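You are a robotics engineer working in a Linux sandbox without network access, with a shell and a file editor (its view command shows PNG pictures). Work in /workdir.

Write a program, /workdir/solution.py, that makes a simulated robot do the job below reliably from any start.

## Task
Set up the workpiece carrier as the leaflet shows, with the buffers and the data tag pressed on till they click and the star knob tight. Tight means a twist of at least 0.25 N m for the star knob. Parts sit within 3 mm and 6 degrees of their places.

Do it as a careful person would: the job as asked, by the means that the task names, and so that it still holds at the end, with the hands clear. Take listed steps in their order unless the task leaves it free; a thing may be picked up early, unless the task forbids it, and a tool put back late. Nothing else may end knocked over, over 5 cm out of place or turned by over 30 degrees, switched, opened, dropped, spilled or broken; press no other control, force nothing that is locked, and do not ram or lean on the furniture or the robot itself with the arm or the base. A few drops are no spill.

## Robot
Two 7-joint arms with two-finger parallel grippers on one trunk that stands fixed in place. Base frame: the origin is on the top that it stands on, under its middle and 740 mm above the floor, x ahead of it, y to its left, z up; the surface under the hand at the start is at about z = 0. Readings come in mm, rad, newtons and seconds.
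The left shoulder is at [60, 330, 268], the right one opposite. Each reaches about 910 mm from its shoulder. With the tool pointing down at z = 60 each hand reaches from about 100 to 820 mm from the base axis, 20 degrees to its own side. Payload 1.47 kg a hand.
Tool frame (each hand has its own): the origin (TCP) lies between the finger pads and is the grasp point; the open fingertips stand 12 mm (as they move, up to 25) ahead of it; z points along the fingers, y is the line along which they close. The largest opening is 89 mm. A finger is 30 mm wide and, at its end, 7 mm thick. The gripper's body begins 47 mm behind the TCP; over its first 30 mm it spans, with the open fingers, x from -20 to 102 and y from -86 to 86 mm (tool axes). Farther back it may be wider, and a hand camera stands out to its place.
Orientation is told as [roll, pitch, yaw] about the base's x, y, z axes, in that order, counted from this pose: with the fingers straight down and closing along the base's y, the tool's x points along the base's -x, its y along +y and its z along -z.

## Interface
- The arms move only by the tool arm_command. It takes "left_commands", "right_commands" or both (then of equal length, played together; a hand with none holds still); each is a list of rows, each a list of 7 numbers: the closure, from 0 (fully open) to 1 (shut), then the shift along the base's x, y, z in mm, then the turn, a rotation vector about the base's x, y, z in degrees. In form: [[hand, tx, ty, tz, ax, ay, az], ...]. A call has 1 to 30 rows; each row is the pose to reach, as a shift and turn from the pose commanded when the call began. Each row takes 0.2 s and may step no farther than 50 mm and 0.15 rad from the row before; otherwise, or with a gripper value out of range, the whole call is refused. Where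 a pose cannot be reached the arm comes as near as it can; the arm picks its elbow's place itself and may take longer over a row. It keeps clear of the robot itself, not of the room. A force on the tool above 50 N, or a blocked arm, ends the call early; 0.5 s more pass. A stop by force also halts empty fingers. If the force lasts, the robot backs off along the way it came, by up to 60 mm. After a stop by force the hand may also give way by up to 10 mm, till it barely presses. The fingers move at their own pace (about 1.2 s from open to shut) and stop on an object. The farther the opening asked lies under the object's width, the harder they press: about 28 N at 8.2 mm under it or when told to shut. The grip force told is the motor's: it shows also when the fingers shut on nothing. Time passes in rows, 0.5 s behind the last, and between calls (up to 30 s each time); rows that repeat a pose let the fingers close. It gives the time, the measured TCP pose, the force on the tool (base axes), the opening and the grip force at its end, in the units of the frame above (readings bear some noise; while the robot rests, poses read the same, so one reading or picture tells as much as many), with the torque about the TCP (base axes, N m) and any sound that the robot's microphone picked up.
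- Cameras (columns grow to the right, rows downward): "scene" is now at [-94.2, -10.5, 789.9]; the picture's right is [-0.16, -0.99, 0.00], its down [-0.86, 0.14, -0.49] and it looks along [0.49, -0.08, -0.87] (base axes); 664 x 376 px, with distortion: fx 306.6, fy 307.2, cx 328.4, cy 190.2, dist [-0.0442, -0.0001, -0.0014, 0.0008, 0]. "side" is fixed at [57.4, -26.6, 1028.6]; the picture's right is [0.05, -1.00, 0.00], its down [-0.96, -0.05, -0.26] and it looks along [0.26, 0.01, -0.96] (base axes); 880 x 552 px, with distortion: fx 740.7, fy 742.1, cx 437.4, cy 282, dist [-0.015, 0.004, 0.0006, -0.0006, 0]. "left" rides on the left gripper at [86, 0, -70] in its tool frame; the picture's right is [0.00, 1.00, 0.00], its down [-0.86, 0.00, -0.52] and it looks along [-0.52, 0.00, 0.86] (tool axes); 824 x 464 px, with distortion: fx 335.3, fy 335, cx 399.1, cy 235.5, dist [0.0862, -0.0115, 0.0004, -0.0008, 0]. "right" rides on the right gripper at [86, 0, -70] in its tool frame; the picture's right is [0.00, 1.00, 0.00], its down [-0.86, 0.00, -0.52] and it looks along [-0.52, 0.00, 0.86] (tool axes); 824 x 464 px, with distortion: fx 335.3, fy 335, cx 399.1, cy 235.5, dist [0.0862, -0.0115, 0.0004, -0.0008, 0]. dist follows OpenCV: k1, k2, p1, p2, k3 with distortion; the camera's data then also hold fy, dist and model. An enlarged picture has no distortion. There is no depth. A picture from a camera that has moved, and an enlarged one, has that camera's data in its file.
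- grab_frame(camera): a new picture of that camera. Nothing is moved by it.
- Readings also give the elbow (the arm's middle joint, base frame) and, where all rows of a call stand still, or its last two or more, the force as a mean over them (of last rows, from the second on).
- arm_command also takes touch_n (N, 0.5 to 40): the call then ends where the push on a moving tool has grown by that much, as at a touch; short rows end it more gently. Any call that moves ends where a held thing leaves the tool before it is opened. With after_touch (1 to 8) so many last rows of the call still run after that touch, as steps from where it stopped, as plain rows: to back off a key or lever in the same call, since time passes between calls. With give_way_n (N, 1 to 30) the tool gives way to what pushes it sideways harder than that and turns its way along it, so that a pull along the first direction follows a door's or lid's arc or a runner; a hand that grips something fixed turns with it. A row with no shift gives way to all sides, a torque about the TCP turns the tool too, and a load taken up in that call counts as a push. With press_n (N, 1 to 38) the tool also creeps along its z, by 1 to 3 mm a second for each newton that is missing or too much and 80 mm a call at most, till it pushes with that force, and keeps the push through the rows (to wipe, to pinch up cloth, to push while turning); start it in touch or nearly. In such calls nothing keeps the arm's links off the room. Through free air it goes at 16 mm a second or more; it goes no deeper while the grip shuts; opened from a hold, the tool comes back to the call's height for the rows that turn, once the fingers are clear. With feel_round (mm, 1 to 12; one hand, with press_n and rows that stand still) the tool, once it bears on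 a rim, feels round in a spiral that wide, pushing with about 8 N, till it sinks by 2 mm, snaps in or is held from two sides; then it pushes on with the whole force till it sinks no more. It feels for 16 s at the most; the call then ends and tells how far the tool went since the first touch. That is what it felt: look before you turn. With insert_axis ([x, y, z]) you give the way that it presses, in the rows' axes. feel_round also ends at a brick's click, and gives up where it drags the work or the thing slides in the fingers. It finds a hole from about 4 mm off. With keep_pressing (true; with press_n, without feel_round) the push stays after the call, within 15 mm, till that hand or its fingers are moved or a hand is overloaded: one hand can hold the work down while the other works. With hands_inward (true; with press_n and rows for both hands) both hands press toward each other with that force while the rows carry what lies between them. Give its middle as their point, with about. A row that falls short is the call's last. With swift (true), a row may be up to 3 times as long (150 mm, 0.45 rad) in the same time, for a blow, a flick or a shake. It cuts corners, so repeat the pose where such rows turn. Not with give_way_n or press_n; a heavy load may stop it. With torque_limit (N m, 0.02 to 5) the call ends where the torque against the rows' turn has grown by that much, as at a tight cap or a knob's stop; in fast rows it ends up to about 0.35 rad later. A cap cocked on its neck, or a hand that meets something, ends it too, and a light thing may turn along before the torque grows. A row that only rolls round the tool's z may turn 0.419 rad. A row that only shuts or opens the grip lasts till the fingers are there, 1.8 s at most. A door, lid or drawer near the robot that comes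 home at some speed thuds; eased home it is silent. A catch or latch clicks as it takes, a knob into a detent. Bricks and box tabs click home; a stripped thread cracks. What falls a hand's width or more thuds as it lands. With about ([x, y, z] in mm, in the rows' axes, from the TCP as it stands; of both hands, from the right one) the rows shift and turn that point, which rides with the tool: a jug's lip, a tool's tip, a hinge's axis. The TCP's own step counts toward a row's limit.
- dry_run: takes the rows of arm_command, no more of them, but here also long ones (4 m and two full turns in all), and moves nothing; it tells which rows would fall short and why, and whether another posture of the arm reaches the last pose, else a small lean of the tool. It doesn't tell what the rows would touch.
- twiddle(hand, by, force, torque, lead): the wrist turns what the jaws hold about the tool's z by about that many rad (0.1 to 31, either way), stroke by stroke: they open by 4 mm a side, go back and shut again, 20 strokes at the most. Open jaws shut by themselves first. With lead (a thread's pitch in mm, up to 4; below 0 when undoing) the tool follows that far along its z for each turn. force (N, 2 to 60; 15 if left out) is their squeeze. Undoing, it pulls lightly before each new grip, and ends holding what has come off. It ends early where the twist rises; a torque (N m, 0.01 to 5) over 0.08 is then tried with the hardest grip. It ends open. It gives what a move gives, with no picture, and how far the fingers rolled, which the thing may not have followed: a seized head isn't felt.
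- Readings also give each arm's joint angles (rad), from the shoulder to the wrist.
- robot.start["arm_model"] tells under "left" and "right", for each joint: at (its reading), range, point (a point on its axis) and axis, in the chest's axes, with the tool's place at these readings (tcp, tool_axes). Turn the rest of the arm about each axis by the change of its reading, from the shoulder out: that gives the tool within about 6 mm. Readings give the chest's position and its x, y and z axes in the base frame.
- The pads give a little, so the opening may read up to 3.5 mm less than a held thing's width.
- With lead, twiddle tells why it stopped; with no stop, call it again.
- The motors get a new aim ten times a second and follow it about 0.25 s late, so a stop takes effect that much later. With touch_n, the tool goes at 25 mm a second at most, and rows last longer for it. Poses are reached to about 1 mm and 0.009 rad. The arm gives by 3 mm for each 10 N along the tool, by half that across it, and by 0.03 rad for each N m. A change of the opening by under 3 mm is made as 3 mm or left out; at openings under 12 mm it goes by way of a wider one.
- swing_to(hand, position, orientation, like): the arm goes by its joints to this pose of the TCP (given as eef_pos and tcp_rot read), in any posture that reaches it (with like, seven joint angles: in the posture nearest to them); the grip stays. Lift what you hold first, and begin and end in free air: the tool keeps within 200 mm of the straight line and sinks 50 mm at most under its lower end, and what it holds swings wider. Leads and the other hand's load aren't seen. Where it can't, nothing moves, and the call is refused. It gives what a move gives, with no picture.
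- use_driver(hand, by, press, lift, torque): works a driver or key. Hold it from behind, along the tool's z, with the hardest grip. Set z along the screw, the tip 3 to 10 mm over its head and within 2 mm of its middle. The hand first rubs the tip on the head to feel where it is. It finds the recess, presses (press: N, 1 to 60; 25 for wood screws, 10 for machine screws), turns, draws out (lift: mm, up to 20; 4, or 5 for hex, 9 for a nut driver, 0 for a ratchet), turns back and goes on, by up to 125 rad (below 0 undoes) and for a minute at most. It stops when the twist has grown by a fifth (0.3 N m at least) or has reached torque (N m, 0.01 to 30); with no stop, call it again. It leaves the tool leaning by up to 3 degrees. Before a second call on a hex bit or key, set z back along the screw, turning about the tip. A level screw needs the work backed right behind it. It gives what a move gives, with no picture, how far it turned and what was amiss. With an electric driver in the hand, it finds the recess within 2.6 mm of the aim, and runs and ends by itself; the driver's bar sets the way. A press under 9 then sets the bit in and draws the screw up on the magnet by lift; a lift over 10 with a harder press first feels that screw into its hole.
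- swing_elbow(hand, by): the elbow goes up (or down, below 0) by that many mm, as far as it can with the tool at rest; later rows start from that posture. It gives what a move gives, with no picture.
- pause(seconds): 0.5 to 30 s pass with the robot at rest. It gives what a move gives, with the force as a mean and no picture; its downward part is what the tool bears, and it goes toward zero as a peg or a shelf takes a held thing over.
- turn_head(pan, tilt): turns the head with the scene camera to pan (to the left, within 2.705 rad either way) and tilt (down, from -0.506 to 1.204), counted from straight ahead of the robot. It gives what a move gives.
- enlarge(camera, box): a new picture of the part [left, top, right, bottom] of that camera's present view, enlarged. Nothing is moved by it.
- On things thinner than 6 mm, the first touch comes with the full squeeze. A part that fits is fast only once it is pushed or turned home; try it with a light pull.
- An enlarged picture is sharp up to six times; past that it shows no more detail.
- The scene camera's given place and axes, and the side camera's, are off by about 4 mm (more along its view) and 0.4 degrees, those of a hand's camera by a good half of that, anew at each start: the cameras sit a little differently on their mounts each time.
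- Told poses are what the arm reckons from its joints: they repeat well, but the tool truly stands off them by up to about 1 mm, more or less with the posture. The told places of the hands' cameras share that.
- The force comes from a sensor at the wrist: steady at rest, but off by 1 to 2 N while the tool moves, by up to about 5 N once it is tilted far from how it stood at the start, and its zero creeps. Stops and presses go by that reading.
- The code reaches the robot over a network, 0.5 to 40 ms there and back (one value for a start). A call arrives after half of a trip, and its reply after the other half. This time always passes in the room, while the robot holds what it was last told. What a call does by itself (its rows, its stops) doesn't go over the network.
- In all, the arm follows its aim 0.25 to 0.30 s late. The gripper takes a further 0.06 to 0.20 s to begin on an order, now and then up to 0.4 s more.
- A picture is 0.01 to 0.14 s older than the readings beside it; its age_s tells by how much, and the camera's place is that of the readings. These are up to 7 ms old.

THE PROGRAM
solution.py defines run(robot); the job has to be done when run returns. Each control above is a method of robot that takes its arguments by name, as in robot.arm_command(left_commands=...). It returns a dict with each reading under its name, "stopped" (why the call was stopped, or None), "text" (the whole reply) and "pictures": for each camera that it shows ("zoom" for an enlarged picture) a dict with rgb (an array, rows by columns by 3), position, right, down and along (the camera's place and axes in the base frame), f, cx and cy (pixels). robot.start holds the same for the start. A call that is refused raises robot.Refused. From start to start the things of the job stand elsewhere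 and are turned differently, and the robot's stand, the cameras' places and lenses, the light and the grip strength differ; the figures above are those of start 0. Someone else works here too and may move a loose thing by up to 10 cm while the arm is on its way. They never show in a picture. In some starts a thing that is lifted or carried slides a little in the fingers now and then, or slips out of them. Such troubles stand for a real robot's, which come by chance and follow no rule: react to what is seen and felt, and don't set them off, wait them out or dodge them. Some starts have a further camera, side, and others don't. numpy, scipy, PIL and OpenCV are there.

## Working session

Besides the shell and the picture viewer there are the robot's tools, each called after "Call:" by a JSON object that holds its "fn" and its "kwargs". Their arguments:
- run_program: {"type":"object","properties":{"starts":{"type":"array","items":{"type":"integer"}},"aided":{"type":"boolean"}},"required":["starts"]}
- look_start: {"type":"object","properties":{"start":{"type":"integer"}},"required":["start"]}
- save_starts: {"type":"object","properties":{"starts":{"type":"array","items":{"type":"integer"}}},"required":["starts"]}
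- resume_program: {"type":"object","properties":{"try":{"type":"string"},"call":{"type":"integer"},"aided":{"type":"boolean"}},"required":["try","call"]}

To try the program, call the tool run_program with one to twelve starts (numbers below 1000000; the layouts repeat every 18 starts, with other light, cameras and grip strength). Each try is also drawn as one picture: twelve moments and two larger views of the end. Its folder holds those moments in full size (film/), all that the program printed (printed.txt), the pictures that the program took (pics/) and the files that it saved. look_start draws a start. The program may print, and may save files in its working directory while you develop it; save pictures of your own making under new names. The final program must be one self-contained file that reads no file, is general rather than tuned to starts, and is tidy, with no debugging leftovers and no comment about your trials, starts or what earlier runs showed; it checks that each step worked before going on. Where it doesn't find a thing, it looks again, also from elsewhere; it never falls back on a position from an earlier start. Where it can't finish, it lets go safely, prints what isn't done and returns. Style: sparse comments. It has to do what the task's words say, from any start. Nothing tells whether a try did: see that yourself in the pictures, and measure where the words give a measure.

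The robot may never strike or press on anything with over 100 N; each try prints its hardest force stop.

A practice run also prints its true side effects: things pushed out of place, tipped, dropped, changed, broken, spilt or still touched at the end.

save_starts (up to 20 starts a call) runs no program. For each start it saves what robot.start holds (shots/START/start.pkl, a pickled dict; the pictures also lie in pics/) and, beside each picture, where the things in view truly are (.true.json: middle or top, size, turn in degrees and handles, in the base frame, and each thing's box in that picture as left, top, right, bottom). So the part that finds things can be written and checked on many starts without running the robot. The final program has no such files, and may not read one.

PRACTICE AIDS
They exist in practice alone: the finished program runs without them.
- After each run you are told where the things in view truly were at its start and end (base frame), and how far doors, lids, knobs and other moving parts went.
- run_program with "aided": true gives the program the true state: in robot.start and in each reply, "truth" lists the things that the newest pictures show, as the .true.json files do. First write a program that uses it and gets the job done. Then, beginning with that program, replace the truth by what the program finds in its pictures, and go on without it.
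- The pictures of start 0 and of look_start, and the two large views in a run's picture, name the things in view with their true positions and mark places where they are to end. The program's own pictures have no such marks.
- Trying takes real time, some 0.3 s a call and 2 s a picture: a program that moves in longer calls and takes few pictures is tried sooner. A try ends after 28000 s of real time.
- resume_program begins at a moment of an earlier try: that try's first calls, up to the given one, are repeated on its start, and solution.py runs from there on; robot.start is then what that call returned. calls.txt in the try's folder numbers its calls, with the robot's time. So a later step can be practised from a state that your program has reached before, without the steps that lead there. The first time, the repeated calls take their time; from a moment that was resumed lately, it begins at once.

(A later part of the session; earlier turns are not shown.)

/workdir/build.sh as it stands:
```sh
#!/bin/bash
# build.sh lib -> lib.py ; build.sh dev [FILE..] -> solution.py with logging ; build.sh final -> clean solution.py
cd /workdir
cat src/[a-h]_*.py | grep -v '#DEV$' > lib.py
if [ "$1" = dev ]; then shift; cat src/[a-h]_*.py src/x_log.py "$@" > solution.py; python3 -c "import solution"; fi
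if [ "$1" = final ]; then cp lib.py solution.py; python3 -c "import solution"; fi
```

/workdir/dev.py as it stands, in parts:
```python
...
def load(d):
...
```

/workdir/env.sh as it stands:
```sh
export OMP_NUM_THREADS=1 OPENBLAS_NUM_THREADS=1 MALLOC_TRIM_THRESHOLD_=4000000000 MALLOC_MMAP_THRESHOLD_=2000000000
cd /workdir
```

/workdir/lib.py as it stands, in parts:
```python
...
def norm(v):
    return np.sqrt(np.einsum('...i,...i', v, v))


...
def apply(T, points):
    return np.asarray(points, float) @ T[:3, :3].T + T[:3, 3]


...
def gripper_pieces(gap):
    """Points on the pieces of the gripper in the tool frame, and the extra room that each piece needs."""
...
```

```bash
cd /workdir && cat src/f_planning.py src/g_cell.py
```

```text
# ---------------------------------------------------------------- grasps

# Where the fingers may take a part: from and to which height, and its width there.
BANDS = {
    'buffer': [(0.5, 19.5, 38)], 'tag': [(0.5, 12.3, 29.8)], 'washer': [(0.4, 7.6, 31.4)], 'nest': [(0, 16, 48)],
    'bush': [(14.5, 22.5, 27.6), (1.7, 14, 17.7)], 'knob': [(16, 25, 38.5), (0, 16, 18.4)],
    'thin pin': [(18, 30, 21.8), (30, 47, 11.8), (1.6, 18, 11.7)],
    'thick pin': [(18, 30, 21.8), (30, 47, 15.7), (1.6, 18, 11.7)],
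}
# Up to which tilt a part that is let go falls on its foot, and between which tilts on its side.
TOPPLES = {'buffer': (30, 78, 102), 'tag': (35, 82, 98), 'washer': (50, 0, 0), 'nest': (12, 0, 0), 'bush': (10, 55, 108),
           'knob': (10, 45, 108), 'thin pin': (-1, 75, 105), 'thick pin': (-1, 75, 105)}
APPROACH = 55.0
NUDGES = (36, 26)


class Grip(NamedTuple):
    T: np.ndarray
    lean: int
    width: float
    cost: float


class Plan(NamedTuple):
    cost: float
    hand: Hand
    grip: Grip
    opening: float
    pick: np.ndarray
    place: np.ndarray
    station: np.ndarray


@functools.lru_cache(None)
def grips(kind):
    """The ways to hold a part, as poses of the tool in the part's frame."""
    result = []
    for low, high, width in BANDS[kind]:
        tip = fingertip(width)
        wider = [solid for solid in own_solids(kind) if kind in PROFILES and solid[1][0] > width / 2 + 3]
        fingers = np.vstack([points for points, _ in gripper_pieces(round(width))[:3]])
        choices = (((0, 180), range(-30, 40, 10), (0,)) if kind == 'nest'
                   else ((0,), range(-170, 190, 10), (0, -5, 5, -9, 9, -12, 12)))
        for yaw, lean, offset, depth in itertools.product(*choices, (0, 1.4, 2.5, 4, 6, 8, 12)):
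            if abs(offset) > 10 and not 20 <= -lean * np.sign(offset) <= 40:
                continue
            T = pose(UP * (low + high) / 2 - tool(yaw, lean) @ [offset, 0, tip - depth], tool(yaw, lean))
            x, _, z = apply(inverse(T), np.arange(low + 0.25, high, 0.5)[:, None] * UP).T
            contact = 0.5 * ramp(np.minimum(15 - np.abs(x), tip - z), 0, 3.5).sum()
            if contact > 2.7 and all(distance(apply(T, fingers), solid).min() > 1.5 for solid in wider):
                result.append(Grip(T, lean, width, 5 / min(contact, 10) + 0.05 * abs(offset) + 0.5 * (abs(offset) > 10) + 0.02 * abs(depth - 6)))
    if kind in PROFILES:
        # End to end, which only serves to fetch a lying part out of a tight spot.
        for yaw, offset, depth in itertools.product((90, -90), (0, -6, 6, -11, 11), (4, 7)):
            R = turn_y(90) @ tool(yaw)
            T = pose(UP * height(kind) / 2 - R @ [offset, 0, fingertip(height(kind)) - depth], R)
            result.append(Grip(T, 90, height(kind), 4 + 0.1 * abs(offset) + 4 / depth))
    return result


@functools.lru_cache(None)
def spins(step):
    return np.array([pose(R=turn_z(turn)) for turn in range(0, 360, step)])


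@functools.lru_cache(None)
def gripper_corners(gap):
    tips, *_, body, camera, _ = (points for points, _ in gripper_pieces(round(gap)))
    groups = [tips[tips[:, 1] > 0], tips[tips[:, 1] < 0], body, camera]
    return np.vstack([box_surface(group.min(0), group.max(0), 100) for group in groups])


def corners_clear(poses, gap, room):
    """A quick first test for many poses of the tool."""
    points = gripper_corners(gap) @ poses[:, :3, :3].transpose(0, 2, 1) + poses[:, None, :3, 3]
    return np.minimum(room.around(points[:, :16], 1), room.around(points[:, 16:], 1)) > 0.9


def tightness(T, gaps, room):
    """A cost for how close the gripper at T comes to things; it may come closer from above than from the side."""
    if any(room.clearance(T, gap, 1) < 0.9 for gap in gaps):
        return np.inf
    return 0.25 * (4.5 - min(room.clearance(shifted(T, UP * 4), gap, 4.5) for gap in gaps)) ** 2


def seating(hand, kind, grip, seat, room):
    """The cost and the tool's pose of the best way to put the part in its seat with this grip."""
    best = np.inf, None
    if not -40 <= grip.lean <= 60 or kind == 'knob' and (grip.width < 30 or grip.lean or abs(grip.T[0, 3]) > 1):
        return best
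    poses = seat @ spins(360 if kind == 'nest' else 15) @ grip.T
    options = [(hand.effort(T), T) for T in poses[corners_clear(poses, grip.width + 6, room)]]
    for effort, T in sorted(options, key=lambda option: option[0]):
        if effort < best[0]:
            best = min(best, (effort + tightness(T, (grip.width, grip.width + 6), room), T), key=lambda option: option[0])
    return best[0] + (abs(grip.lean) / 25) ** 1.5, best[1]


def station(hand, bare, room):
    """A free place on the mat, with a bearing in which the tool can lean far to both sides there."""
    raised = Room([(shifted(T, UP * 20), half, is_round) for T, half, is_round in room.solids])
    free, places = ndimage.distance_transform_edt(np.pad(bare, 1))[1:-1:6, 1:-1:6] * CELL, AREA[::6, ::6]
    headroom = np.min([distance(places + UP * 180, solid) for solid in ROBOT_SOLIDS + hand.cell.backdrop()], 0)
    costs = norm(places - [340, 300 * hand.side, 0]) / 250 + ramp(headroom, 220, 80) * 3 - np.minimum(free, 80) / 30

    def roomy(place, yaw, lean):
        return all(raised.clearance(backed(pose(place + UP * 38, tool(yaw, lean)), by), 50, 7) > 6 for by in (90, 45, 0))

    options = []
    for cost, place in sorted(zip(costs[free > 35], places[free > 35]), key=lambda option: option[0])[:150]:
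        if len(options) > 8 and cost > sorted(option[0] for option in options)[8]:
            break
        for yaw in range(0, 360, 30):
            if roomy(place, yaw, 60) and roomy(place, yaw, -28):
                poses = [pose(place + UP * 38, tool(yaw, lean)) for lean in (60, -28)]
                cramped = sum(not roomy(place, yaw + turn, 60) for turn in (-20, 20))
                used = sum(norm(place - T[:3, 3]) < 80 and turn_z(yaw)[:, 0] @ T[:3, 0] > 0.7 for T in hand.cell.stations[:-1])
                strain = sum(hand.strain(shifted(T, -UP * 15)) for T in poses)
                options.append((cost + 0.5 * cramped + 2 * used + strain, pose(place, turn_z(yaw)), poses))
    for cost, place, poses in sorted(options, key=lambda option: option[0])[:20]:
        if np.isfinite(cost) and hand.route(shifted(poses[0], UP * 30), poses):
            return place
    return None


def stages_left(kind, tilt):
    """How many more times a part that is let go at this tilt has to be handled; None if it might fall either way."""
    upright, low, high = TOPPLES[kind]
    return 1 if tilt <= upright else 2 if low <= tilt <= high else 3 if tilt > 165 else None


def setting_down(hand, thing, grip, place, room):
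    """The cost and the tool's pose of the best way to set the part down with this grip, nearer to upright."""
    options = [(np.inf, None)]
    for lean in range(-25, 61, 5) if place is not None else ():
        R = tool(0, lean) @ grip.T[:3, :3].T
        tilt = angle_between(R[:, 2], UP)
        stages = stages_left(thing.kind, tilt)
        if stages is None:
            continue
        idle = len(hand.cell.stations) * (1 < stages >= (stages_left(thing.kind, thing.tilt) or 3))
        if stages == 2 and ('pin' in thing.kind or abs(R[1, 2]) > 0.5):
            R = turn_z(-np.degrees(np.arctan2(R[1, 2], R[0, 2]))) @ R
        T = place @ pose(UP * resting_heights(thing.kind, R, [0])[0], R) @ pose(-UP * height(thing.kind) / 2) @ grip.T
        drop = max(1.2 - apply(T, gripper_corners(grip.width))[:16, 2].min(), 0)
        askew = min(abs(tilt - resting) for resting in RESTING_TILTS.get(thing.kind, (0,)))
        if drop < 6:
            options.append((6 * stages + 10 * idle + drop / 2 + askew / 12 + ((lean - 10) / 35) ** 2, shifted(T, UP * drop)))
    best = options[0]
    for cost, T in sorted(options[1:], key=lambda option: option[0]):
        if cost < best[0]:
            cost += tightness(T, (grip.width, grip.width + 10), room) + hand.effort(T)
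            best = min(best, (cost, T), key=lambda option: option[0])
    return best


def picks(thing, grip, room):
    """Poses of the tool that take the thing with this grip, from above and with the corners clear, and their costs."""
    step = 360 if thing.kind == 'nest' else 60 if thing.kind == 'knob' and grip.width > 30 else 15
    poses = thing.T @ spins(step) @ grip.T
    poses = poses[(poses[:, 2, 2] < -0.45) & (poses[:, 2, 0] > -0.6)]
    costs = (np.degrees(np.arccos(np.clip(-poses[:, 2, 2], -1, 1))) / 45) ** 2 + 2 * poses[:, 2, 1] ** 2
    if thing.tilt > 45:
        # A lying part rolls aside, so one finger may come down close along it.
        poses = np.vstack([poses @ pose([0, shift, 0]) for shift in (0, -3, 3)])
        costs = np.r_[costs, costs + 3, costs + 3]
    clear = corners_clear(poses, grip.width + 5, room) if len(poses) else []
    return poses[clear], costs[clear]


def picking(grip, T, room):
    """The cost of the pick and the opening to come with."""
    tight, opening = min((tightness(T, (grip.width, grip.width + extra), room) + 2.5 - extra / 4, grip.width + extra)
                         for extra in (10, 5))
    if np.isinf(tight) or any(room.clearance(backed(T, by), opening, 3) < 2 for by in (12, 25, 40, APPROACH)):
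        return np.inf, opening
    return tight, opening


def plans(cell, thing, seat):
    """Ways to take the thing to its seat, or to a better pose on the table; the best first."""
    room = cell.room(but=thing)
    stations = functools.lru_cache(None)(lambda hand: station(hand, cell.bare_mat(but=thing), room))

    def by_grip(hand, grip, poses, awkward):
        """Yields ever closer lower bounds of the cost, and a plan once its cost is known."""
        cost = grip.cost + np.clip(-hand.side * thing.centre[1] / 40, 0, 2.5)
        for T in (plan.pick for plan in cell.tried if plan.hand is hand):
            awkward = awkward + 0.6 + 1.5 * (np.abs(poses - T)[:, :3] < [0.3, 0.3, 0.3, 15]).all((1, 2))
        yield cost + awkward.min() + min(abs(grip.lean) / 25, 3.3) ** 1.5 + 2, None
        awkward = awkward + [hand.effort(T) for T in poses]
        yield cost + awkward.min() + min(abs(grip.lean) / 25, 3.3) ** 1.5 + 1, None
        (onward, place), via = seating(hand, thing.kind, grip, seat, room), None
        if onward > 7:
            yield cost + awkward.min() + 7, None
            staging = setting_down(hand, thing, grip, stations(hand), room)
            if staging[0] < onward:
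                (onward, place), via = staging, stations(hand)
        found = []
        for k in np.argsort(awkward):
            bound = cost + onward + awkward[k]
            while found and found[0][0] <= bound:
                yield heapq.heappop(found)[::2]
            yield bound, None
            tight, opening = picking(grip, poses[k], room)
            heapq.heappush(found, (bound + tight, k, Plan(bound + tight, hand, grip, opening, poses[k], place, via)))
        yield from (entry[::2] for entry in sorted(found))

    searches = [by_grip(hand, grip, *options) for grip in grips(thing.kind) for options in [picks(thing, grip, room)]
                for hand in cell.hands if len(options[0])]
    for cost, plan in heapq.merge(*searches, key=lambda entry: entry[0]):
        if np.isinf(cost):
            return
        if plan:
            yield plan


def touching(thing, R, spot, toward, gap):
    """The pose in which the shut fingers, going toward the spot, have come within that gap of the thing."""
    fingers = np.vstack([piece for piece, _ in gripper_pieces(0)[:2]]) @ R.T
    toe = fingers[fingers[:, 2] < fingers[:, 2].min() + 2].mean(0)
    places = spot - toe - np.arange(60, 0, -1.0)[:, None] * toward
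    return pose(places[np.argmax(Room(thing.solids()).around(fingers + places[:, None], 4) < gap)], R)


def part_shoves(thing, room):
    """Pushes that take a part out of a tight spot: their cost, where the fingers aim and how far they go."""
    points = apply(thing.T, part_cloud(thing.kind)) + UP * 3

    def space(travel):
        return sum(room.around(thing.centre[None] + travel + UP * z, z) / z for z in (30, 130))

    for bearing, length in itertools.product(range(0, 360, 10), (50, 100)):
        way = turn_z(bearing)[:, 0]
        rear = (points[points @ way < (points @ way).min() + 3].mean(0) - thing.centre) * [1, 1, 0]
        if (angle_between(-rear, way) <= 20 and space(way * length) > min(space(0) + 0.1, 1.9)
                and all(room.around(points + way * by) >= min(room.around(points), 0) for by in range(10, length + 30, 10))):
            yield -8 * space(way * length), thing.centre * [1, 1, 0] + UP * 5, way * length


def board_shoves(board, thing, others):
    """Pushes that slide a board a little away from a part that lies against its side."""
    half, local = np.array(PLATES[board.kind][0]) / 2, apply(inverse(board.T), thing.centre)
    side = np.argmax(np.abs(local[:2]) - half[:2])
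    way, along = -np.sign(local[side]) * board.T[:3, side], board.T[:3, 1 - side]
    footprint = apply(board.T, box_surface(-half * [1, 1, 0] + UP * 5, half * [1, 1, 0] + UP * 5, 10))
    for length, offset in itertools.product(NUDGES, range(-60, 61, 15)):
        if 0 < abs(local[side]) - half[side] < 25 and Room(others).around(footprint + way * (length + 4)) > 0:
            yield abs(offset) / 20 - length / 5, board.T[:3, 3] - way * half[side] + along * offset + UP * 5, way * length


def shoves(cell, thing):
    """Ways to make room round a part with shut fingers, by pushing it or else a board; the best first."""
    leanings = [(0, 0), *itertools.product(range(0, 360, 30), (20, 35, 50))]
    boards = [board for board in cell.things if 'board' in board.kind and board.kind not in cell.nudged]
    for pushed in [thing, *boards]:
        room, options = cell.room(but=pushed), []
        for cost, spot, travel in part_shoves(thing, room) if pushed is thing else board_shoves(pushed, thing, cell.solids(but=pushed)):
            way = unit(travel)
            for (yaw, lean), spin in itertools.product(leanings, range(0, 360, 90)):
                R = tool(np.degrees(np.arctan2(way[1], way[0])) + yaw, lean) @ turn_z(spin)
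                askew = np.abs(way @ R[:, :2]).min() + abs(np.cross(UP, way) @ R[:, 2])
                options.append((cost + lean / 30 + 2 * askew, R, spot, travel))
        for _, R, spot, travel in sorted(options, key=lambda option: option[0])[:2000]:
            T = touching(pushed, R, spot, unit(travel), 3.5)
            poses = [backed(T, by) for by in (0, 20, APPROACH)] + [shifted(T, travel * k / 5) for k in range(1, 6)]
            if all(room.clearance(each, 0, 2) > 1 for each in poses):
                yield from ((hand, pushed, T, travel) for hand in sorted(cell.hands, key=lambda hand: hand.effort(T)) if hand.strain(T) < 3)

# ---------------------------------------------------------------- looking

# Poses from which a hand sees its half of the table: x, y, z, bearing and lean; each round looks from elsewhere.
SURVEYS = [((335, 290, 380, 180, 19), (255, 135, 390, 0, 12)),
           ((345, 400, 385, 180, 24), (290, 140, 390, 0, 5)),
           ((330, 170, 385, 180, 22), (300, 380, 390, 0, 10))]
PLATE_KINDS = ('carrier', 'board B', 'board A')


def zoom_box(T, point, zoom):
    """The part of a hand camera's picture that lies round the point."""
    local = apply(inverse(T @ CAMERA), point)
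    ray = local[:2] / local[2]
    half = np.array([412, 232]) / zoom
    middle = np.clip([399, 235] + 335 * ray * (1 + 0.08 * ray @ ray), half, [824, 464] - half)
    return [int(value) for value in np.r_[middle - half, middle + half]]


def view_pose(eye, point, yaw):
    """A pose of the tool whose camera, at eye, has the point well clear of the fingers; None if it would not."""
    sight = turn_z(-yaw) @ (point - eye)
    R = tool(yaw, np.clip(23 - np.degrees(np.arctan2(sight[0], -sight[2])), 0, 55))
    T = pose(eye - R @ CAMERA[:3, 3], R)
    x, y, z = apply(inverse(T @ CAMERA), point)
    return T if abs(x) < 0.7 * z and -0.45 * z < y < 0.02 * z else None


class Cell:
    """The robot and what it knows of the things on the table."""

    def __init__(self, robot):
        self.robot, self.reply = robot, robot.start
        self.things, self.clutter, self.ruled_out, self.tried, self.stations, self.nudged = [], [], [], [], [], []
        self.fast = False
        self.bare = None
        self.rounds = itertools.cycle(SURVEYS)
        self.hands = Hand(self, 'left'), Hand(self, 'right')

    def ask(self, name, **arguments):
        try:
            reply = getattr(self.robot, name)(**arguments)
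        except self.robot.Refused as refusal:
            raise Trouble(f'{name} was refused: {refusal}')
        heard = ' '.join(line for line in reply['text'].splitlines() if line.startswith('heard'))
        for sound in re.findall('snap|click|pop', heard):
            self.fast = sound != 'pop'
        return reply

    def call(self, name, **arguments):
        self.reply = self.ask(name, **arguments)
        return self.reply

    def first(self, kind):
        return next((thing for thing in self.things if thing.kind == kind), None)

    def others(self, but=None):
        return [thing for thing in self.things if thing is not but and all(thing is not hand.held for hand in self.hands)]

    def solids(self, but=None):
        return ROBOT_SOLIDS + self.clutter + self.backdrop()[:1] + solids_of(self.others(but))

    def room(self, but=None):
        return Room(KEEP_OFF + self.solids(but))

    def backdrop(self):
        """The wall, taken to stand right behind the leaflet, and the leaflet."""
        leaflet = self.first('leaflet')
        return [box((leaflet.T[0, 3] + 250, 0, 500), (100, 3000, 1000)), *leaflet.solids()] if leaflet else []

    def fitted(self):
        return [thing for thing in self.things if thing.seat is not None]

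    def bare_mat(self, but):
        bare = self.bare.copy()
        for solid in solids_of(thing for thing in self.others(but) if thing.kind in KIT):
            bare &= distance(AREA * [1, 1, 0] + UP * solid[0][2, 3], solid) > 0
        return bare

    def move_carrier(self, T):
        self.first('carrier').T = T
        for thing in self.fitted():
            thing.T = T @ thing.seat

    def use(self, hand):
        for other in self.hands:
            if other is not hand:
                other.park()

    def picture(self, hand, box):
        reply = self.ask('enlarge', camera=hand.name, box=box)
        return View(reply['pictures']['zoom'], hand, hand.T, hand.gap)

    def close_up(self, hand, point, zoom):
        return self.picture(hand, zoom_box(hand.T, point, zoom))

    def look(self, hand, point, zoom, earlier=(), high=250, out=140, yaws=(180, 135, 225, 90, 270)):
        """Goes and takes a picture of the point, from another side than the earlier ones; None if it cannot."""
        options, solids, room = [], self.solids(), self.room()
        for bearing in circle(12):
            eye = point * [1, 1, 0] + out * bearing + UP * high
            if any(angle_between(bearing, (view.eye - point) * [1, 1, 0]) < 80 for view in earlier):
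                continue
            blocked = hidden(point + circle(8) * 12, eye, [s for s in solids if distance(point, s) > 3], 0).mean()
            for T in (view_pose(eye, point, yaw) for yaw in yaws):
                if T is not None and room.clearance(T, OPEN) > 20:
                    options.append((hand.effort(T) + 2 * blocked, T))
        for cost, T in sorted(options, key=lambda option: option[0])[:6]:
            if np.isfinite(cost) and hand.go(T):
                return self.close_up(hand, point, zoom)
        return None

    def overview(self):
        views = []
        for hand, poses in zip(self.hands, [next(self.rounds)] * 2):
            own = []
            if self.things:
                self.use(hand)
            for x, y, z, yaw, lean in poses:
                T = pose([x, y * hand.side, z], tool(yaw, lean))
                if not (self.things or own) or not hand.go(T):
                    hand.swing(T)
                hand.raise_elbow()
                own.append(self.picture(hand, [100, 0, 700, 338]))
            if hand.mat is None:
                hand.mat = np.mean([mat_colour(view) for view in own], 0)
            views += own
            hand.park()
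        return views

    def map_table(self):
        """Finds the flat things, the leaflet and the clutter, and calibrates the cameras on them."""
        views = []
        for _ in SURVEYS:
            views += self.overview()
            flats = []
            for kind in ('nest', *PLATE_KINDS):
                flats += filter(None, [find_flat(kind, views, flats)])
            plates, leaflet = [thing for thing in flats if thing.kind != 'nest'], find_leaflet(views, solids_of(flats))
            if leaflet and sum(plate.score > 0.36 for plate in plates) == 3:
                break
        if len(plates) < 3 or not leaflet:
            raise Trouble('the carrier, a board or the leaflet is not in sight')
        self.things = flats + leaflet
        calibrate(views + self.carrier_views(), plates, (8, 6, 4, 3, 2, 1.5, 1))
        self.clutter, self.bare = find_clutter(views, self.things)
        return views

    def survey(self):
        """Looks over the whole table for everything that is not yet fitted."""
        if self.bare is None:
            self.things = []
            views = self.map_table()
        else:
            views = self.overview()
            for kind in ('nest', *PLATE_KINDS):
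                known, flats = self.first(kind), [t for t in self.things if t.kind in PLATES and t.kind != kind and t.seat is None]
                if known not in self.fitted():
                    found = find_flat(kind, views, flats, known, self.fitted() * (kind == 'carrier'))
                    self.things = [thing for thing in [*self.things, found] if thing and thing is not known]
        remembered = [thing for thing in self.things if thing.kind in PROFILES and thing.seat is None]
        self.things = [thing for thing in self.things if thing not in remembered]
        for thing in self.things:
            if thing.kind in PLATES and thing.seat is None and thing.score > 0.3:
                refine(thing, views, (5, 3, 2, 1.5), UPRIGHT if thing.kind == 'nest' else FLAT, self.solids(but=thing))
        self.move_carrier(self.first('carrier').T)
        for thing in remembered:
            thing.score = min(thing.score, 22)
        wanted = {kind: count - sum(thing.kind == kind for thing in self.fitted()) for kind, count in KIT.items()}
        self.things += find_parts(views, wanted, self.things, self.clutter, self.ruled_out, remembered)

    def carrier_views(self):
        middle, views = apply(self.first('carrier').T, UP * PLATE_TOP), []
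        for hand in self.hands:
            own = []
            for yaws in ((180,), (90 * hand.side, 60 * hand.side)):
                own += filter(None, [self.look(hand, middle, 1.2, own, 270, 80, yaws)])
            views += own
            hand.park()
        return views

    def further_view(self, thing, views):
        for hand in sorted(self.hands, key=lambda hand: -hand.side * thing.centre[1]):
            self.use(hand)
            view = self.look(hand, thing.centre, 1.4 if thing.kind == 'nest' else 2.6, views)
            if view:
                return [view]
        return []

    def inspect(self, thing):
        """Looks at a loose thing from side after side, till its pose is beyond doubt, and corrects it."""
        views, others = self.further_view(thing, []), self.others(but=thing)
        for _ in range(3):
            views += self.further_view(thing, views)
            best, *rest = identify(thing, views, others, self.clutter)
            log('inspect', thing.kind, thing.centre, [v.n for v in views], [(o.kind, round(o.tilt), round(o.score)) for o in [best, *rest[:3]]], best.centre) #DEV
            if best.kind != thing.kind or best.score < 15:
                break
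            rivals = [other for other in rest if other.kind != best.kind or angle_between(other.axis, best.axis) > 25
                      or other.kind == 'nest' and other.T[:3, 0] @ best.T[:3, 0] < 0]
            moved, thing.T = norm(best.centre - thing.centre), best.T
            if moved < 25 and best.score > max([DOUBTFUL] + [rival.score + 9 for rival in rivals]):
                break
        if best.kind != thing.kind or best.score < 28:
            self.things.remove(thing)
            self.ruled_out.append(thing)
            raise Trouble(f'the {thing.kind} is not where it was seen')
        thing.T, thing.score = settle(best, views, solids_of(others)).T, best.score
        log_views('inspect', views, [thing], thing.centre) #DEV
        return views
```

```bash
cd /workdir && cat src/h_job.py; cat v/x_probe.py
```

```text
# ---------------------------------------------------------------- the job

# The leaflet's steps: the part and its seat on the carrier.
STEPS = ([('buffer', (*at, PLATE_TOP)) for at in STUDS] + [('tag', (*TAG_PEG, PLATE_TOP))]
         + [('bush', (*at, 6)) for at in BUSH_HOLES]
         + [('thin pin', (*BUSH_HOLES[0], 11)), ('thick pin', (*BUSH_HOLES[1], 11))]
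         + [('nest', (0, 0, 41)), ('washer', (0, 0, 57)), ('knob', (0, 0, 65))])
# How high above its seat a part meets its post or hole, and how low it has to get to count as threaded on.
MEETS = {'buffer': 15, 'tag': 9, 'bush': 14, 'thin pin': 18, 'thick pin': 18, 'nest': 36, 'washer': 20, 'knob': 12}
ENTERED = {'buffer': 8, 'tag': 4, 'bush': 4, 'thin pin': 6, 'thick pin': 6, 'nest': 4, 'washer': 6, 'knob': 10.3}
HOVER = 18
PATIENCE = 9
FASTENED = ('buffer', 'tag', 'knob')
PRESS_N = 36
KNOB_TORQUE = 0.4
KNOB_LEVEL = STEPS[-1][1][2] + height('knob') + fingertip(40) - 13
THREAD_PITCH = 1.25


def pick(cell, thing, plan, views):
    hand = plan.hand
    view = cell.close_up(hand, thing.centre, 1.3 if thing.kind == 'nest' else 2.5)
    solids, before = cell.solids(but=thing), thing.T
    alone = refine(Thing(thing.kind, before), [view], (3, 2, 1), (2, 2, 0.5, 0.01, 0.01, 0.03), solids)
    share, length = edge_support(alone, [view], solids)
    log('pregrasp', view.n, round(share, 2), round(length), alone.centre - thing.centre) #DEV
    log_views('pregrasp', [view], [alone], thing.centre) #DEV
    if share < 0.3 and length > 30:
        raise Trouble(f'the {thing.kind} has moved')
    settle(thing, views + [view], solids)
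    goal = shifted(plan.pick, thing.centre - apply(before, UP * height(thing.kind) / 2))
    hand.move(backed(goal, 22))
    stopped = hand.shift(goal[:3, 3] - hand.T[:3, 3], step=4, touch_n=7)
    log('  down', goal[:3, 3] - hand.T[:3, 3], bool(stopped), thing.centre, round(thing.tilt)) #DEV
    if (goal[:3, 3] - hand.T[:3, 3]) @ goal[:3, 2] > 2.5:
        raise Trouble(f'the fingers met something beside the {thing.kind}')
    if stopped:
        hand.shift(-goal[:3, 2])
    hand.set_opening(plan.grip.width - 9)
    log('  shut', hand.gap, plan.grip.width, hand.reading('wrist_force')) #DEV
    if not -5 < hand.gap - plan.grip.width < 3:
        raise Trouble(f'the {thing.kind} is not between the fingers')
    hand.held, hand.origin = thing, hand.T
    hand.grip = inverse(plan.grip.T @ pose(apply(inverse(goal), hand.T[:3, 3]) * [1, 0, 1]))
    if hand.shift(UP * 30, step=5, touch_n=15) or not hand.holds():
        raise Trouble(f'the {thing.kind} did not come along')


def let_go(hand, opening):
    if hand.held:
        hand.held.T, hand.held.squeeze = hand.T @ hand.grip, 1.0
    hand.set_opening(opening)
    hand.held = None
    hand.shift(-APPROACH * hand.T[:3, 2])


def carry(hand, goal, then):
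    if not hand.go(goal, then):
        hand.park()
        if not hand.go(goal, then):
            raise Trouble(f'there is no way to carry the {hand.held.kind}')
    hand.raise_elbow()
    if not hand.holds():
        raise Trouble(f'the {hand.held.kind} slipped out')


def set_down(hand, place):
    carry(hand, shifted(place, UP * 30), [place])
    stopped = hand.shift(-UP * 22, step=5, touch_n=5)
    if not stopped:
        stopped = hand.shift(place[:3, 3] - hand.T[:3, 3] - UP, step=1.2, touch_n=3)
    log('set down', place[:3, 3] - hand.T[:3, 3], bool(stopped), hand.reading('wrist_force')) #DEV
    let_go(hand, hand.gap + 11)


def track_carrier(cell, view, covers):
    """The carrier's pose as this view shows it, with the view's own error in height and slant."""
    known = cell.first('carrier').T
    carrier = refine(Thing('carrier', known), [view], (5, 3.5, 2.5, 1.5, 1, 0.8), (1.5, 1.5, 0.7, 0.0015, 0.0015, 0.01),
                     covers, cell.fitted())
    riders = [Thing(thing.kind, carrier.T @ thing.seat) for thing in cell.fitted()]
    share, length = edge_support(carrier, [view], covers + solids_of(riders))
    log('carrier', view.n, round(share, 2), round(length), carrier.T[:3, 3] - known[:3, 3], round(heading(carrier.T) - heading(known), 2)) #DEV
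    if share < 0.45 * length / (length + 10):
        raise Trouble('the carrier has moved')
    cell.move_carrier(pose(carrier.T[:3, 3] * [1, 1, 0], turn_z(heading(carrier.T))))
    return carrier.T


def measure_held(hand, view):
    """Finds the part between the fingers, where it may have slid or turned."""
    part, options = hand.held, []
    spin = 0.004 if part.kind in PLATES else 0.1
    for slid, tilt, freedom in [(0, 0, 0.004)] + [(slid, tilt, 0.15) for slid in (0, 6) for tilt in (0, -10, 10)]:
        option = Thing(part.kind, shifted(hand.T, -UP * slid) @ pose(R=turn_y(tilt)) @ hand.grip)
        option.squeeze = min((hand.gap + 0.8) / 38, 1) if part.kind == 'buffer' else 1
        refine(option, [view], (5, 3, 2, 1.3, 0.8), (2, 0.7, 2, 0.002, freedom, spin))
        options.append((edge_support(option, [view])[0] - 0.07 * bool(options), option))
    share, best = max(options, key=lambda option: option[0])
    log('in hand', round(share, 2), np.array([o[0] for o in options]), (inverse(hand.T) @ best.T - hand.grip)[:3, 3], round(best.tilt, 1)) #DEV
    if share < 0.35:
        raise Trouble(f'the {part.kind} has shifted in the fingers')
    part.T, part.squeeze, hand.grip = best.T, best.squeeze, inverse(hand.T) @ best.T


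def aim(cell, hand, seat):
    """Measures the held part and the carrier in one picture; gives the tool's pose with the part in its seat."""
    part = hand.held
    view = cell.close_up(hand, apply(hand.T @ hand.grip, UP * height(part.kind) / 2), 1.3)
    measure_held(hand, view)
    home = track_carrier(cell, view, part.solids()) @ seat
    log_views('aim', [view], [part, Thing('carrier', home @ inverse(seat))]) #DEV
    if part.kind in PROFILES:
        home = pose(home[:3, 3], turn_onto(part.axis, UP) @ part.T[:3, :3])
    return home @ inverse(hand.grip)


def lower(hand, goal, force):
    """Lowers the held part till it bears with that force; gives the height that is left to the goal."""
    stopped = hand.shift(UP * (goal[2, 3] - hand.T[2, 3] - 1.5), step=1.6, touch_n=force)
    log('  lower', force, hand.T[:3, 3] - goal[:3, 3], bool(stopped)) #DEV
    if not hand.holds():
        raise Trouble(f'the {hand.held.kind} slipped out')
    return hand.T[2, 3] - goal[2, 3]


def insert(cell, hand, seat):
    """Lowers the held part into its seat; where it meets the rim, aims anew and then probes round."""
    kind, hover = hand.held.kind, hand.T
    for offsets in (np.zeros((1, 3)), np.zeros((1, 3)), circle(5) * 1.3, circle(8) * 2.4):
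        goal = aim(cell, hand, seat)
        for offset in offsets:
            above = shifted(goal, UP * (MEETS[kind] + 4) + offset)
            hand.move(above)
            if norm(above[:2, 3] - hand.T[:2, 3]) > 0.4:
                hand.move(above)
            if any(lower(hand, goal, force) <= ENTERED[kind] for force in (6, 15)):
                return
            if hand.shift(UP * (above[2, 3] - hand.T[2, 3]), step=3, touch_n=15):
                raise Trouble(f'the {kind} is jammed')
        hand.shift(UP * (hover[2, 3] - hand.T[2, 3]))
    raise Trouble(f'the {kind} does not go into its seat')


def screw_on(cell, hand):
    """Turns the knob till the twist has risen; tells whether it has."""
    for _ in range(6):
        reply = cell.call('twiddle', hand=hand.name, by=31, force=25, torque=KNOB_TORQUE, lead=THREAD_PITCH)
        log('  twiddle', hand.T[:3, 3], reply['stopped']) #DEV
        hand.opening, hand.held = hand.gap, None
        if reply['stopped']:
            return 'torque asked' in reply['stopped']
        hand.shift(UP * min(KNOB_LEVEL - hand.T[2, 3], 0), step=3, touch_n=6)
    return False


def check_seat(cell, hand, thing, seat):
    point = apply(cell.first('carrier').T @ seat, UP * height(thing.kind))
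    steep = angle_between((hand.T @ CAMERA)[:3, 3] - point, UP) < 18
    view = steep and cell.look(hand, point, 1.6) or cell.close_up(hand, point, 1.3)
    thing.seat, solids = None, cell.solids(but=thing)
    home = track_carrier(cell, view, thing.solids()) @ seat

    def fitting(T):
        option = refine(Thing(thing.kind, T), [view], (3, 2, 1.2, 0.8), (0.1, 0.1, 5, 0.001, 0.001, 0.3), solids)
        share, length = edge_support(option, [view], solids)
        return (share - 0.3) * length, share, option

    allowed = ENTERED[thing.kind] if thing.kind in FASTENED and not cell.fast else 2.5
    guesses = itertools.product(np.arange(0, allowed, 3.5), range(0, 60 if thing.kind == 'knob' else 1, 15))
    score, share, seen = max((fitting(home @ pose(UP * lift, turn_z(spin))) for lift, spin in guesses),
                             key=lambda option: option[1])
    log('seat', thing.kind, round(share, 2), seen.T[:3, 3] - home[:3, 3], round(seen.tilt, 1)) #DEV
    log_views('seat', [view], [seen, cell.first('carrier')]) #DEV
    if share < 0.42 or not -2.5 < seen.T[2, 3] - home[2, 3] < allowed:
        raise Trouble(f'the {thing.kind} is not in its seat')
    if thing.kind in REVERSAL and fitting(reversed_pose(seen))[0] > score + 3:
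        raise Trouble(f'the {thing.kind} may be upside down')
    thing.seat, thing.T = seat, cell.first('carrier').T @ seat


def fit(cell, plan, seat):
    hand, thing = plan.hand, plan.hand.held
    carry(hand, shifted(plan.place, UP * (MEETS[thing.kind] + HOVER)), [plan.place])
    insert(cell, hand, seat)
    if thing.kind == 'knob':
        cell.fast = screw_on(cell, hand)
        thing.T = cell.first('carrier').T @ seat
    let_go(hand, max(hand.opening, hand.gap + 6, plan.grip.width + 6))
    check_seat(cell, hand, thing, seat)


def fasten(cell, thing):
    """Presses or screws home, with an empty hand, a part that sits on its post."""
    room = cell.room(but=thing)
    opening, reach = (56, fingertip(40) - 11) if thing.kind == 'knob' else (0, fingertip(0) + 3)
    poses = [pose(thing.T[:3, 3] + UP * (height(thing.kind) + reach), tool(yaw, lean)) for yaw in range(0, 360, 30)
             for lean in ((0,) if thing.kind == 'knob' else (0, -15, 15))]
    options = [(hand.effort(T) + tightness(T, [opening], room) + 8 * abs(T[2, 0]), hand, T) for hand in cell.hands for T in poses]
    for cost, hand, T in sorted(options, key=lambda option: option[0])[:8]:
        cell.use(hand)
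        hand.opening = opening
        if np.isfinite(cost) and hand.go(shifted(T, UP * 40), [T]):
            hand.set_opening(opening)
            known, seat = cell.first('carrier').T, thing.seat
            track_carrier(cell, cell.close_up(hand, thing.centre, 1.3), [])
            hand.move(shifted(cell.first('carrier').T @ inverse(known) @ T, UP * 12))
            hand.shift(-UP * 12, step=2, touch_n=6)
            if thing.kind == 'knob':
                cell.fast = screw_on(cell, hand)
            else:
                hand.command(hand.rows([hand.T] * 8), press_n=PRESS_N, insert_axis=[0, 0, -1])
                if not cell.fast:
                    hand.shift(-UP * 20, step=1.5, touch_n=40)
            log('  fasten', hand.T[:3, 3] - T[:3, 3], cell.fast) #DEV
            hand.shift(UP * APPROACH)
            hand.set_opening(70)
            return check_seat(cell, hand, thing, seat)
    raise Trouble(f'the {thing.kind} is out of reach')


def shove(cell, thing):
    for hand, pushed, T, travel in itertools.islice(shoves(cell, thing), 60):
        cell.use(hand)
        hand.opening = 0
        log('shove', hand.name, pushed.kind, T[:3, 3], T[:3, 2], travel) #DEV
        if hand.go(backed(T, APPROACH), [T, shifted(T, travel)]):
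            hand.set_opening(0)
            hand.move(backed(T, 22))
            if hand.shift(T[:3, 3] - hand.T[:3, 3], step=3, touch_n=5) and norm(T[:3, 3] - hand.T[:3, 3]) > 3:
                raise Trouble(f'the fingers met something beside the {thing.kind}')
            hand.shift(travel, step=3, touch_n=8 if pushed is thing else 25)
            log('  shoved', hand.T[:3, 3] - T[:3, 3], cell.reply['stopped'], hand.reading('wrist_force')) #DEV
            pushed.T = shifted(pushed.T, (hand.T[:3, 3] - T[:3, 3]) * [1, 1, 0])
            hand.shift(-3 * unit(travel))
            let_go(hand, 0)
            if pushed is not thing:
                cell.nudged.append(pushed.kind)
                cell.survey()
            return
    raise Trouble(f'the {thing.kind} cannot be grasped')


def handle(cell, thing, seat):
    """Takes the thing to its seat, or one stage nearer to upright."""
    views, home = cell.inspect(thing), cell.first('carrier').T @ seat
    offset = inverse(home) @ thing.T
    if (thing.tilt < 8 and norm(offset[:2, 3]) < 3.5 and (thing.kind != 'nest' or offset[0, 0] > 0.99)
            and offset[2, 3] < (ENTERED[thing.kind] + 1 if thing.kind in FASTENED else 2.5)):
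        thing.seat = seat
        cell.fast &= thing.kind != 'knob' or offset[2, 3] < 2.5
        return
    for plan in itertools.islice(plans(cell, thing, home), 40):
        cell.use(plan.hand)
        plan.hand.opening = plan.opening
        above, onward = backed(plan.pick, APPROACH), [plan.pick, shifted(plan.pick, UP * 30)]
        log('plan', plan.hand.name, round(plan.cost, 2), 'b', plan.grip.lean, 'w', plan.grip.width, round(plan.opening - plan.grip.width), 'final' * (plan.station is None), plan.pick[:3, 2], plan.place[:3, 3].round(), plan.place[:3, 2]) #DEV
        if plan.hand.go(above, onward) and plan.hand.in_reach(plan.hand.legs([above, *onward])):
            cell.tried.append(plan)
            pick(cell, thing, plan, views)
            if plan.station is None:
                return fit(cell, plan, seat)
            set_down(plan.hand, plan.place)
            cell.stations.append(plan.station)
            return cell.tried.pop()
    shove(cell, thing)


def recover(cell):
    """Puts back what a hand still holds and takes the hands clear."""
    for hand in cell.hands:
        try:
            if hand.held and hand.holds():
                set_down(hand, hand.origin)
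        except Trouble:
            if hand.holds():
                hand.shift(-UP * 140, step=5, touch_n=4)
        if hand.held or hand.T[2, 3] < 110:
            let_go(hand, hand.gap + 10)


def presume_fallen(cell, thing, seat):
    """Takes a part that was last known in the air to have come straight down."""
    home = cell.first('carrier').T @ seat
    if norm((thing.centre - home[:3, 3])[:2]) < 6 and thing.tilt < 10:
        thing.T = home
    elif thing.centre[2] > 60:
        thing.T = shifted(thing.T, UP * (ground_level(thing.centre, cell.others(but=thing)) + 12 - thing.centre[2]))


def choose(cell, kind, home):
    """The part for this seat: one that is already there, or else the easiest loose one."""
    loose = [thing for thing in cell.things if thing.kind == kind and thing.seat is None]
    if not loose:
        cell.ruled_out = []
        raise Trouble(f'no {kind} is in sight')
    return min(loose, key=lambda thing: (norm((thing.centre - home[:3, 3])[:2]) > 25, thing.score < 25, thing.tilt // 10, -thing.score))


def do_step(cell, kind, seat):
    cell.fast, cell.tried, cell.ruled_out, cell.stations = False, [], [], []
    thing, troubles, stale = None, 0, cell.bare is None
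    for _ in range(30):
        try:
            if stale:
                cell.survey()
                log_things(cell) #DEV
                stale = False
            if thing is None or thing.seat is None:
                thing = choose(cell, kind, cell.first('carrier').T @ seat)
                handle(cell, thing, seat)
            if thing.seat is not None and kind in FASTENED and not cell.fast:
                fasten(cell, thing)
                if not cell.fast:
                    raise Trouble(f'the {kind} is not fast yet')
            if thing.seat is not None:
                return True
        except Trouble as trouble:
            print(f'{trouble}; looking again')
            log('TROUBLE', trouble) #DEV
            with contextlib.suppress(Trouble):
                recover(cell)
            if thing and thing.seat is None:
                presume_fallen(cell, thing, seat)
            troubles, stale = troubles + 1, True
            if troubles > PATIENCE:
                break
    return False


def run(robot):
    cell = Cell(robot)
    log_start(cell) #DEV
    for hand in cell.hands:
        with contextlib.suppress(Trouble):
            hand.move(pose([min(hand.T[0, 3], 400), hand.T[1, 3], 380], hand.T[:3, :3]))
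    for number, (kind, at) in enumerate(STEPS):
        log('=== step', number, kind); log_step(cell, number) #DEV
        if not do_step(cell, kind, pose(at)):
            print('not done:', ', '.join(kind for kind, _ in STEPS[number:]))
            break
    for hand in cell.hands:
        with contextlib.suppress(Trouble):
            hand.park()

def run(robot):
    cell = Cell(robot); cell.reply = robot.pause(seconds=0.5)
    L, R = cell.hands
    def dry(h, poses): return robot.dry_run(**{h.name + '_commands': h.rows(poses)})['text'].replace('\n', ' / ')
    res = []
    for h in (R, L):
        h.move(pose([330, 200 * h.side, 250], tool(0, 0)))
    for h, col in ((R, -330), (L, -330)):
        if h is L:
            R.move(pose([330, -470, 340], tool(0, 0))); L.move(pose([300, -30, 250], tool(0, 0)))
        for az in ((0, 50, -40) if h is R else (50, 75)):
            for rel, lean, spin, gap in itertools.product((0, 45, -45, 90), (0, 20, 35, 50, 62), (0, 90, -90, 180), (0, 45)):
                if (lean == 0 and rel not in (0, 45)) or (abs(spin) and lean > 40) or (gap == 0 and (rel or az != 50)): continue
                h.opening = gap; out = turn_z(az)[:, 0]
                Rm = tool(az + rel, lean) @ turn_z(spin)
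                tips = gripper_pieces(gap)[0][0]
                def at(r):
                    P = tips @ Rm.T
                    return pose(np.array([60, col, 0]) + out * (r - (P.mean(0) @ out)) + UP * (2 - P[:, 2].min()), Rm)
                U = shifted(at(230), UP * 80)
                ps = h.line(h.T, U, h.spin_to(U))[::-1]
                ps = ps[::int(np.ceil(len(ps) / 6))][::-1] + [at(230)]
                lo = None
                for rs in (list(range(210, 59, -7)), None):
                    if rs is None:
                        if lo is None: break
                        rs = list(np.arange(lo + 14, lo - 1, -1.0))
                    try: text = dry(h, ps + [at(r) for r in rs])
                    except Exception as e: text = 'row 0 ' + str(e)
                    m = re.findall(r'row (\d+)', text)
                    k = int(m[0]) - len(ps) - 1 if m else None
                    lo = rs[k] if k is not None and k >= 0 and 'body' in text[:260] else None
                res.append((h.name, az, rel, lean, spin, gap, lo, k, at(lo or 63), text[:260]))
    _pickle.dump(res, open('probe.pkl', 'wb'))
```

```bash
cd /workdir && . ./env.sh && ./build.sh lib && cat > t28.py <<'E'
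import pickle, numpy as np
from lib import *
res = pickle.load(open('runs/025_start105/probe.pkl','rb'))
print(len(res))
import collections
print(collections.Counter((r[6] is None, r[7] is None) for r in res))
col=np.array([60,-330])
for h,az,rel,lean,spin,gap,lo,k,T,text in res:
    P=[apply(T,p) for p,_ in gripper_pieces(gap)]
    rs=[norm(p[:,:2]-col).min() for p in P]
    zs=[p[np.argmin(norm(p[:,:2]-col)),2] for p in P]
    if h=='right' and az==50 or lo is None and k is None and az in (0,):
        print(h[0],az,rel,lean,spin,gap,lo,k,np.round(rs).astype(int),np.round(zs).astype(int), '' if lo or k is None else text[60:160])
E
python3 t28.py | cut -c1-200
```

```text
268
Counter({(False, False): 202, (True, True): 52, (True, False): 14})
r 0 0 0 0 45 None None [53 52 52 52 26  3 15] [ 22  40  54 102 176 141 316] 
r 0 0 0 90 45 None None [33 30 19  6 11 81 15] [ 22  40  54 102 176 141 316] 
r 0 0 0 -90 45 None None [33 30 19  6 11 81 15] [ 22  40  54 102 176 141 316] 
r 0 0 0 180 45 None None [ 53  52  52  52  26 129  15] [ 22  40  54 102 176 141 316] 
r 0 45 0 0 45 None None [32 31 29 29 10 36  5] [ 22  40  54 102 176 141 316] 
r 0 45 0 90 45 None None [32 31 29 29 10 36  5] [ 22  40  54 102 176 141 316] 
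r 0 45 0 -90 45 None None [ 32  31  29  29  10 114   5] [ 22  40  54 102 176 141 316] 
r 0 45 0 180 45 None None [ 32  31  29  29  10 114   5] [ 22  40  54 102 176 141 316] 
r 0 45 20 -90 45 None None [ 33  34  32  31  25 123  53] [ 23  43  63  94 123  85 192] 
r 0 45 35 0 45 None None [29 36 44 52 60 32 95] [ 20  36  51  63 113 123 181] 
r 0 45 35 180 45 None None [ 29  36  44  52  60 134  95] [ 20  36  51  63 113  32 181] 
r 0 -45 20 0 45 None None [30 33 37 42 37 31 53] [ 13  32  48  62 113 148 187] 
r 0 -45 20 180 45 None None [ 30  33  37  42  37 129  53] [ 13  32  48  62 113  52 187] 
r 0 90 20 90 45 None None [49 50 48 47 25  3 16] [  5  56  69 103 146  85 192] 
r 0 90 20 180 45 None None [33 30 19  2 11 91 16] [ 17  45  52  73 141  52 187] 
r 0 90 35 0 45 None None [33 30 19  4 16 47 49] [ 16  40  57  63 113 147 181] 
r 50 0 0 0 0 203.0 14 [187 187 187 187 165 100 155] [ 22  40  54 102 177 142 317] 
r 50 0 0 0 45 203.0 14 [189 188 188 188 165 100 155] [ 22  40  54 102 176 141 316] 
r 50 0 0 90 0 None None [55 52 41 22 11 81 15] [ 22  40  54 102 177 142 317] 
r 50 0 0 90 45 None None [33 30 19  6 11 81 15] [ 22  40  54 102 176 141 316] 
r 50 0 0 -90 0 None None [55 52 41 22 11 81 15] [ 22  40  54 102 177 142 317] 
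r 50 0 0 -90 45 None None [33 30 19  6 11 81 15] [ 22  40  54 102 176 141 316] 
r 50 0 0 180 0 None None [ 48  47  47  47  26 129  15] [ 22  40  54 102 177 142 317] 
r 50 0 0 180 45 None None [ 53  52  52  52  26 129  15] [ 22  40  54 102 176 141 316] 
r 50 0 20 0 0 None None [45 51 58 62 58  1 74] [ 13  32  48  62 114 147 188] 
r 50 0 20 0 45 None None [50 56 62 66 58  0 74] [ 13  32  48  62 113 146 187] 
r 50 0 20 90 0 126.0 14 [116 119 115 101 108 148 137] [  7  27  48  68 116  78 185] 
r 50 0 20 90 45 127.0 13 [ 95  99  95  81 108 149 138] [ 23  43  63  83 123  85 192] 
r 50 0 20 -90 0 126.0 14 [116 119 115 101 108 148 137] [  7  27  48  68 116  78 185] 
r 50 0 20 -90 45 None None [31 35 31 18 44 96 74] [ 23  43  63  83 123  85 192] 
r 50 0 20 180 0 82.0 9 [ 64  70  77  81  77 165  93] [ 13  32  48  62 114  53 188] 
r 50 0 20 180 45 83.0 8 [ 69  75  81  85  78 166  94] [ 13  32  48  62 113  52 187] 
r 50 0 35 0 0 None None [ 45  56  66  74  84  15 118] [ 20  36  51  63 114 129 181] 
r 50 0 35 0 45 None None [ 50  60  70  77  83  14 118] [ 20  36  51  63 113 129 181] 
r 50 0 35 90 0 117.0 9 [105 114 115 107 126 155 172] [ 11  29  50  73 118  75 177] 
r 50 0 35 90 45 117.0 9 [ 87  95  97  88 125 154 172] [ 36  55  76  99 130  87 189] 
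r 50 0 35 -90 0 117.0 9 [105 114 115 107 126 155 172] [ 11  29  50  73 118  75 177] 
r 50 0 35 -90 45 117.0 9 [ 87  95  97  88 125 154 172] [ 36  55  76  99 130  87 189] 
r 50 0 35 180 0 75.0 9 [ 57  68  78  86  96 165 130] [ 20  36  51  63 114  32 181] 
r 50 0 35 180 45 75.0 9 [ 61  71  81  89  95 164 130] [ 20  36  51  63 113  32 181] 
r 50 0 50 0 0 74.0 10 [ 56  71  85  96 118  56 169] [ 26  39  51  60 107 139 163] 
r 50 0 50 0 45 75.0 9 [ 62  76  89  99 119  56 169] [ 26  39  51  60 106 139 162] 
r 50 0 62 0 0 72.0 12 [ 56  73  89 102 133  79 195] [ 29  39  48  54  96 141 140] 
r 50 0 62 0 45 72.0 12 [ 60  77  92 104 133  78 194] [ 29  39  48  54  96 140 140] 
r 50 45 0 0 45 182.0 14 [150 148 141 130 119 116 114] [ 22  40  54 102 176 141 316] 
r 50 45 0 90 45 None None [32 31 29 29 10 36  5] [ 22  40  54 102 176 141 316] 
r 50 45 0 -90 45 None None [ 32  31  29  29  10 114   5] [ 22  40  54 102 176 141 316] 
r 50 45 0 180 45 None None [ 32  31  29  29  10 114   5] [ 22  40  54 102 176 141 316] 
r 50 45 20 0 45 None 13 [30 33 37 42 37 31 53] [ 13  32  48  62 113 148 187]  28, 29 (row 21: joint 4, 7 at its end (1 is at the shoulder); short by 4.0 mm and 0.0 rad; no clear
r 50 45 20 90 45 None None [33 34 32 31 25 52 53] [ 23  43  63  94 123  85 192] 
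r 50 45 20 -90 45 None None [ 33  34  32  31  25 123  53] [ 23  43  63  94 123  85 192] 
r 50 45 20 180 45 106.0 13 [ 72  75  75  73  72 167  88] [ 13  32  48  62 113  52 187] 
r 50 45 35 0 45 106.0 13 [ 72  78  82  83  95  67 129] [ 20  36  51  63 113 129 181] 
r 50 45 35 90 45 114.0 12 [ 83  88  89  84  97  99 136] [ 36  55  76  99 130  87 189] 
r 50 45 35 -90 45 114.0 12 [ 83  88  89  84  97 180 136] [ 36  55  76  99 130  87 189] 
r 50 45 35 180 45 106.0 13 [ 72  78  82  83  95 172 129] [ 20  36  51  63 113  32 181] 
r 50 45 50 0 45 107.0 12 [ 73  83  89  94 118  83 168] [ 26  39  51  60 106 139 162] 
r 50 45 62 0 45 105.0 14 [ 72  84  93  99 132  98 193] [ 29  39  48  54  96 140 140] 
r 50 -45 20 0 45 None 12 [30 33 37 42 37 31 53] [ 13  32  48  62 113 148 187]  27, 28 (row 19: joint 4 at its end (1 is at the shoulder); short by 6.0 mm and 0.0 rad; no clear po
r 50 -45 20 90 45 107.0 12 [ 75  77  74  68  68 164  89] [ 23  43  63  83 123  85 192] 
r 50 -45 20 -90 45 107.0 12 [75 77 74 68 68 79 89] [ 23  43  63  83 123  85 192] 
r 50 -45 20 180 45 None None [ 30  33  37  42  37 129  53] [ 13  32  48  62 113  52 187] 
r 50 -45 35 0 45 116.0 10 [ 82  88  91  92 104  76 138] [ 20  36  51  63 113 129 181] 
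r 50 -45 35 90 45 105.0 14 [ 74  79  80  75  88 171 128] [ 36  55  76  99 130  87 189] 
r 50 -45 35 -90 45 105.0 14 [ 74  79  80  75  88  93 128] [ 36  55  76  99 130  87 189] 
r 50 -45 35 180 45 116.0 10 [ 82  88  91  92 104 182 138] [ 20  36  51  63 113  32 181] 
r 50 -45 50 0 45 116.0 10 [ 82  92  98 101 125  92 176] [ 26  39  51  60 106 139 162] 
r 50 -45 62 0 45 114.0 12 [ 81  93 101 106 139 107 200] [ 29  39  48  54  96 140 140] 
r 50 90 20 0 45 None None [33 30 19  2 11 52 16] [ 17  45  52  73 141 160 187] 
r 50 90 20 90 45 167.0 8 [152 152 151 151 129  64 119] [  5  56  69 103 146  85 192] 
r 50 90 20 -90 45 149.0 12 [134 134 133 133 111 215 101] [  5  56  69 103 146  85 192] 
r 50 90 20 180 45 None None [33 30 19  2 11 91 16] [ 17  45  52  73 141  52 187] 
r 50 90 35 0 45 None None [33 30 19  4 16 47 49] [ 16  40  57  63 113 147 181] 
r 50 90 35 90 45 156.0 12 [141 140 140 140 118  55 118] [  6  63  75 132 130  87 189] 
r 50 90 35 -90 45 106.0 13 [ 91  91  90  90  68 173  74] [  6  63  75 132 130  87 189] 
r 50 90 35 180 45 144.0 10 [114 111 100  80  93 152 107] [ 16  40  57  63 113  32 181] 
r 50 90 50 0 45 136.0 11 [106 103  92  72  90 120 122] [ 24  43  51  60 106 163 162] 
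r 50 90 62 0 45 None -1 [ 33  30  19  18  50  47 111] [ 18  45  48  54  96 132 140] , 15, 16, 17, 18, 19, 20, 21, 22, 23, 24, 25, 26, 27, 28, 29 (row 7: the arm would meet the robot's 
```

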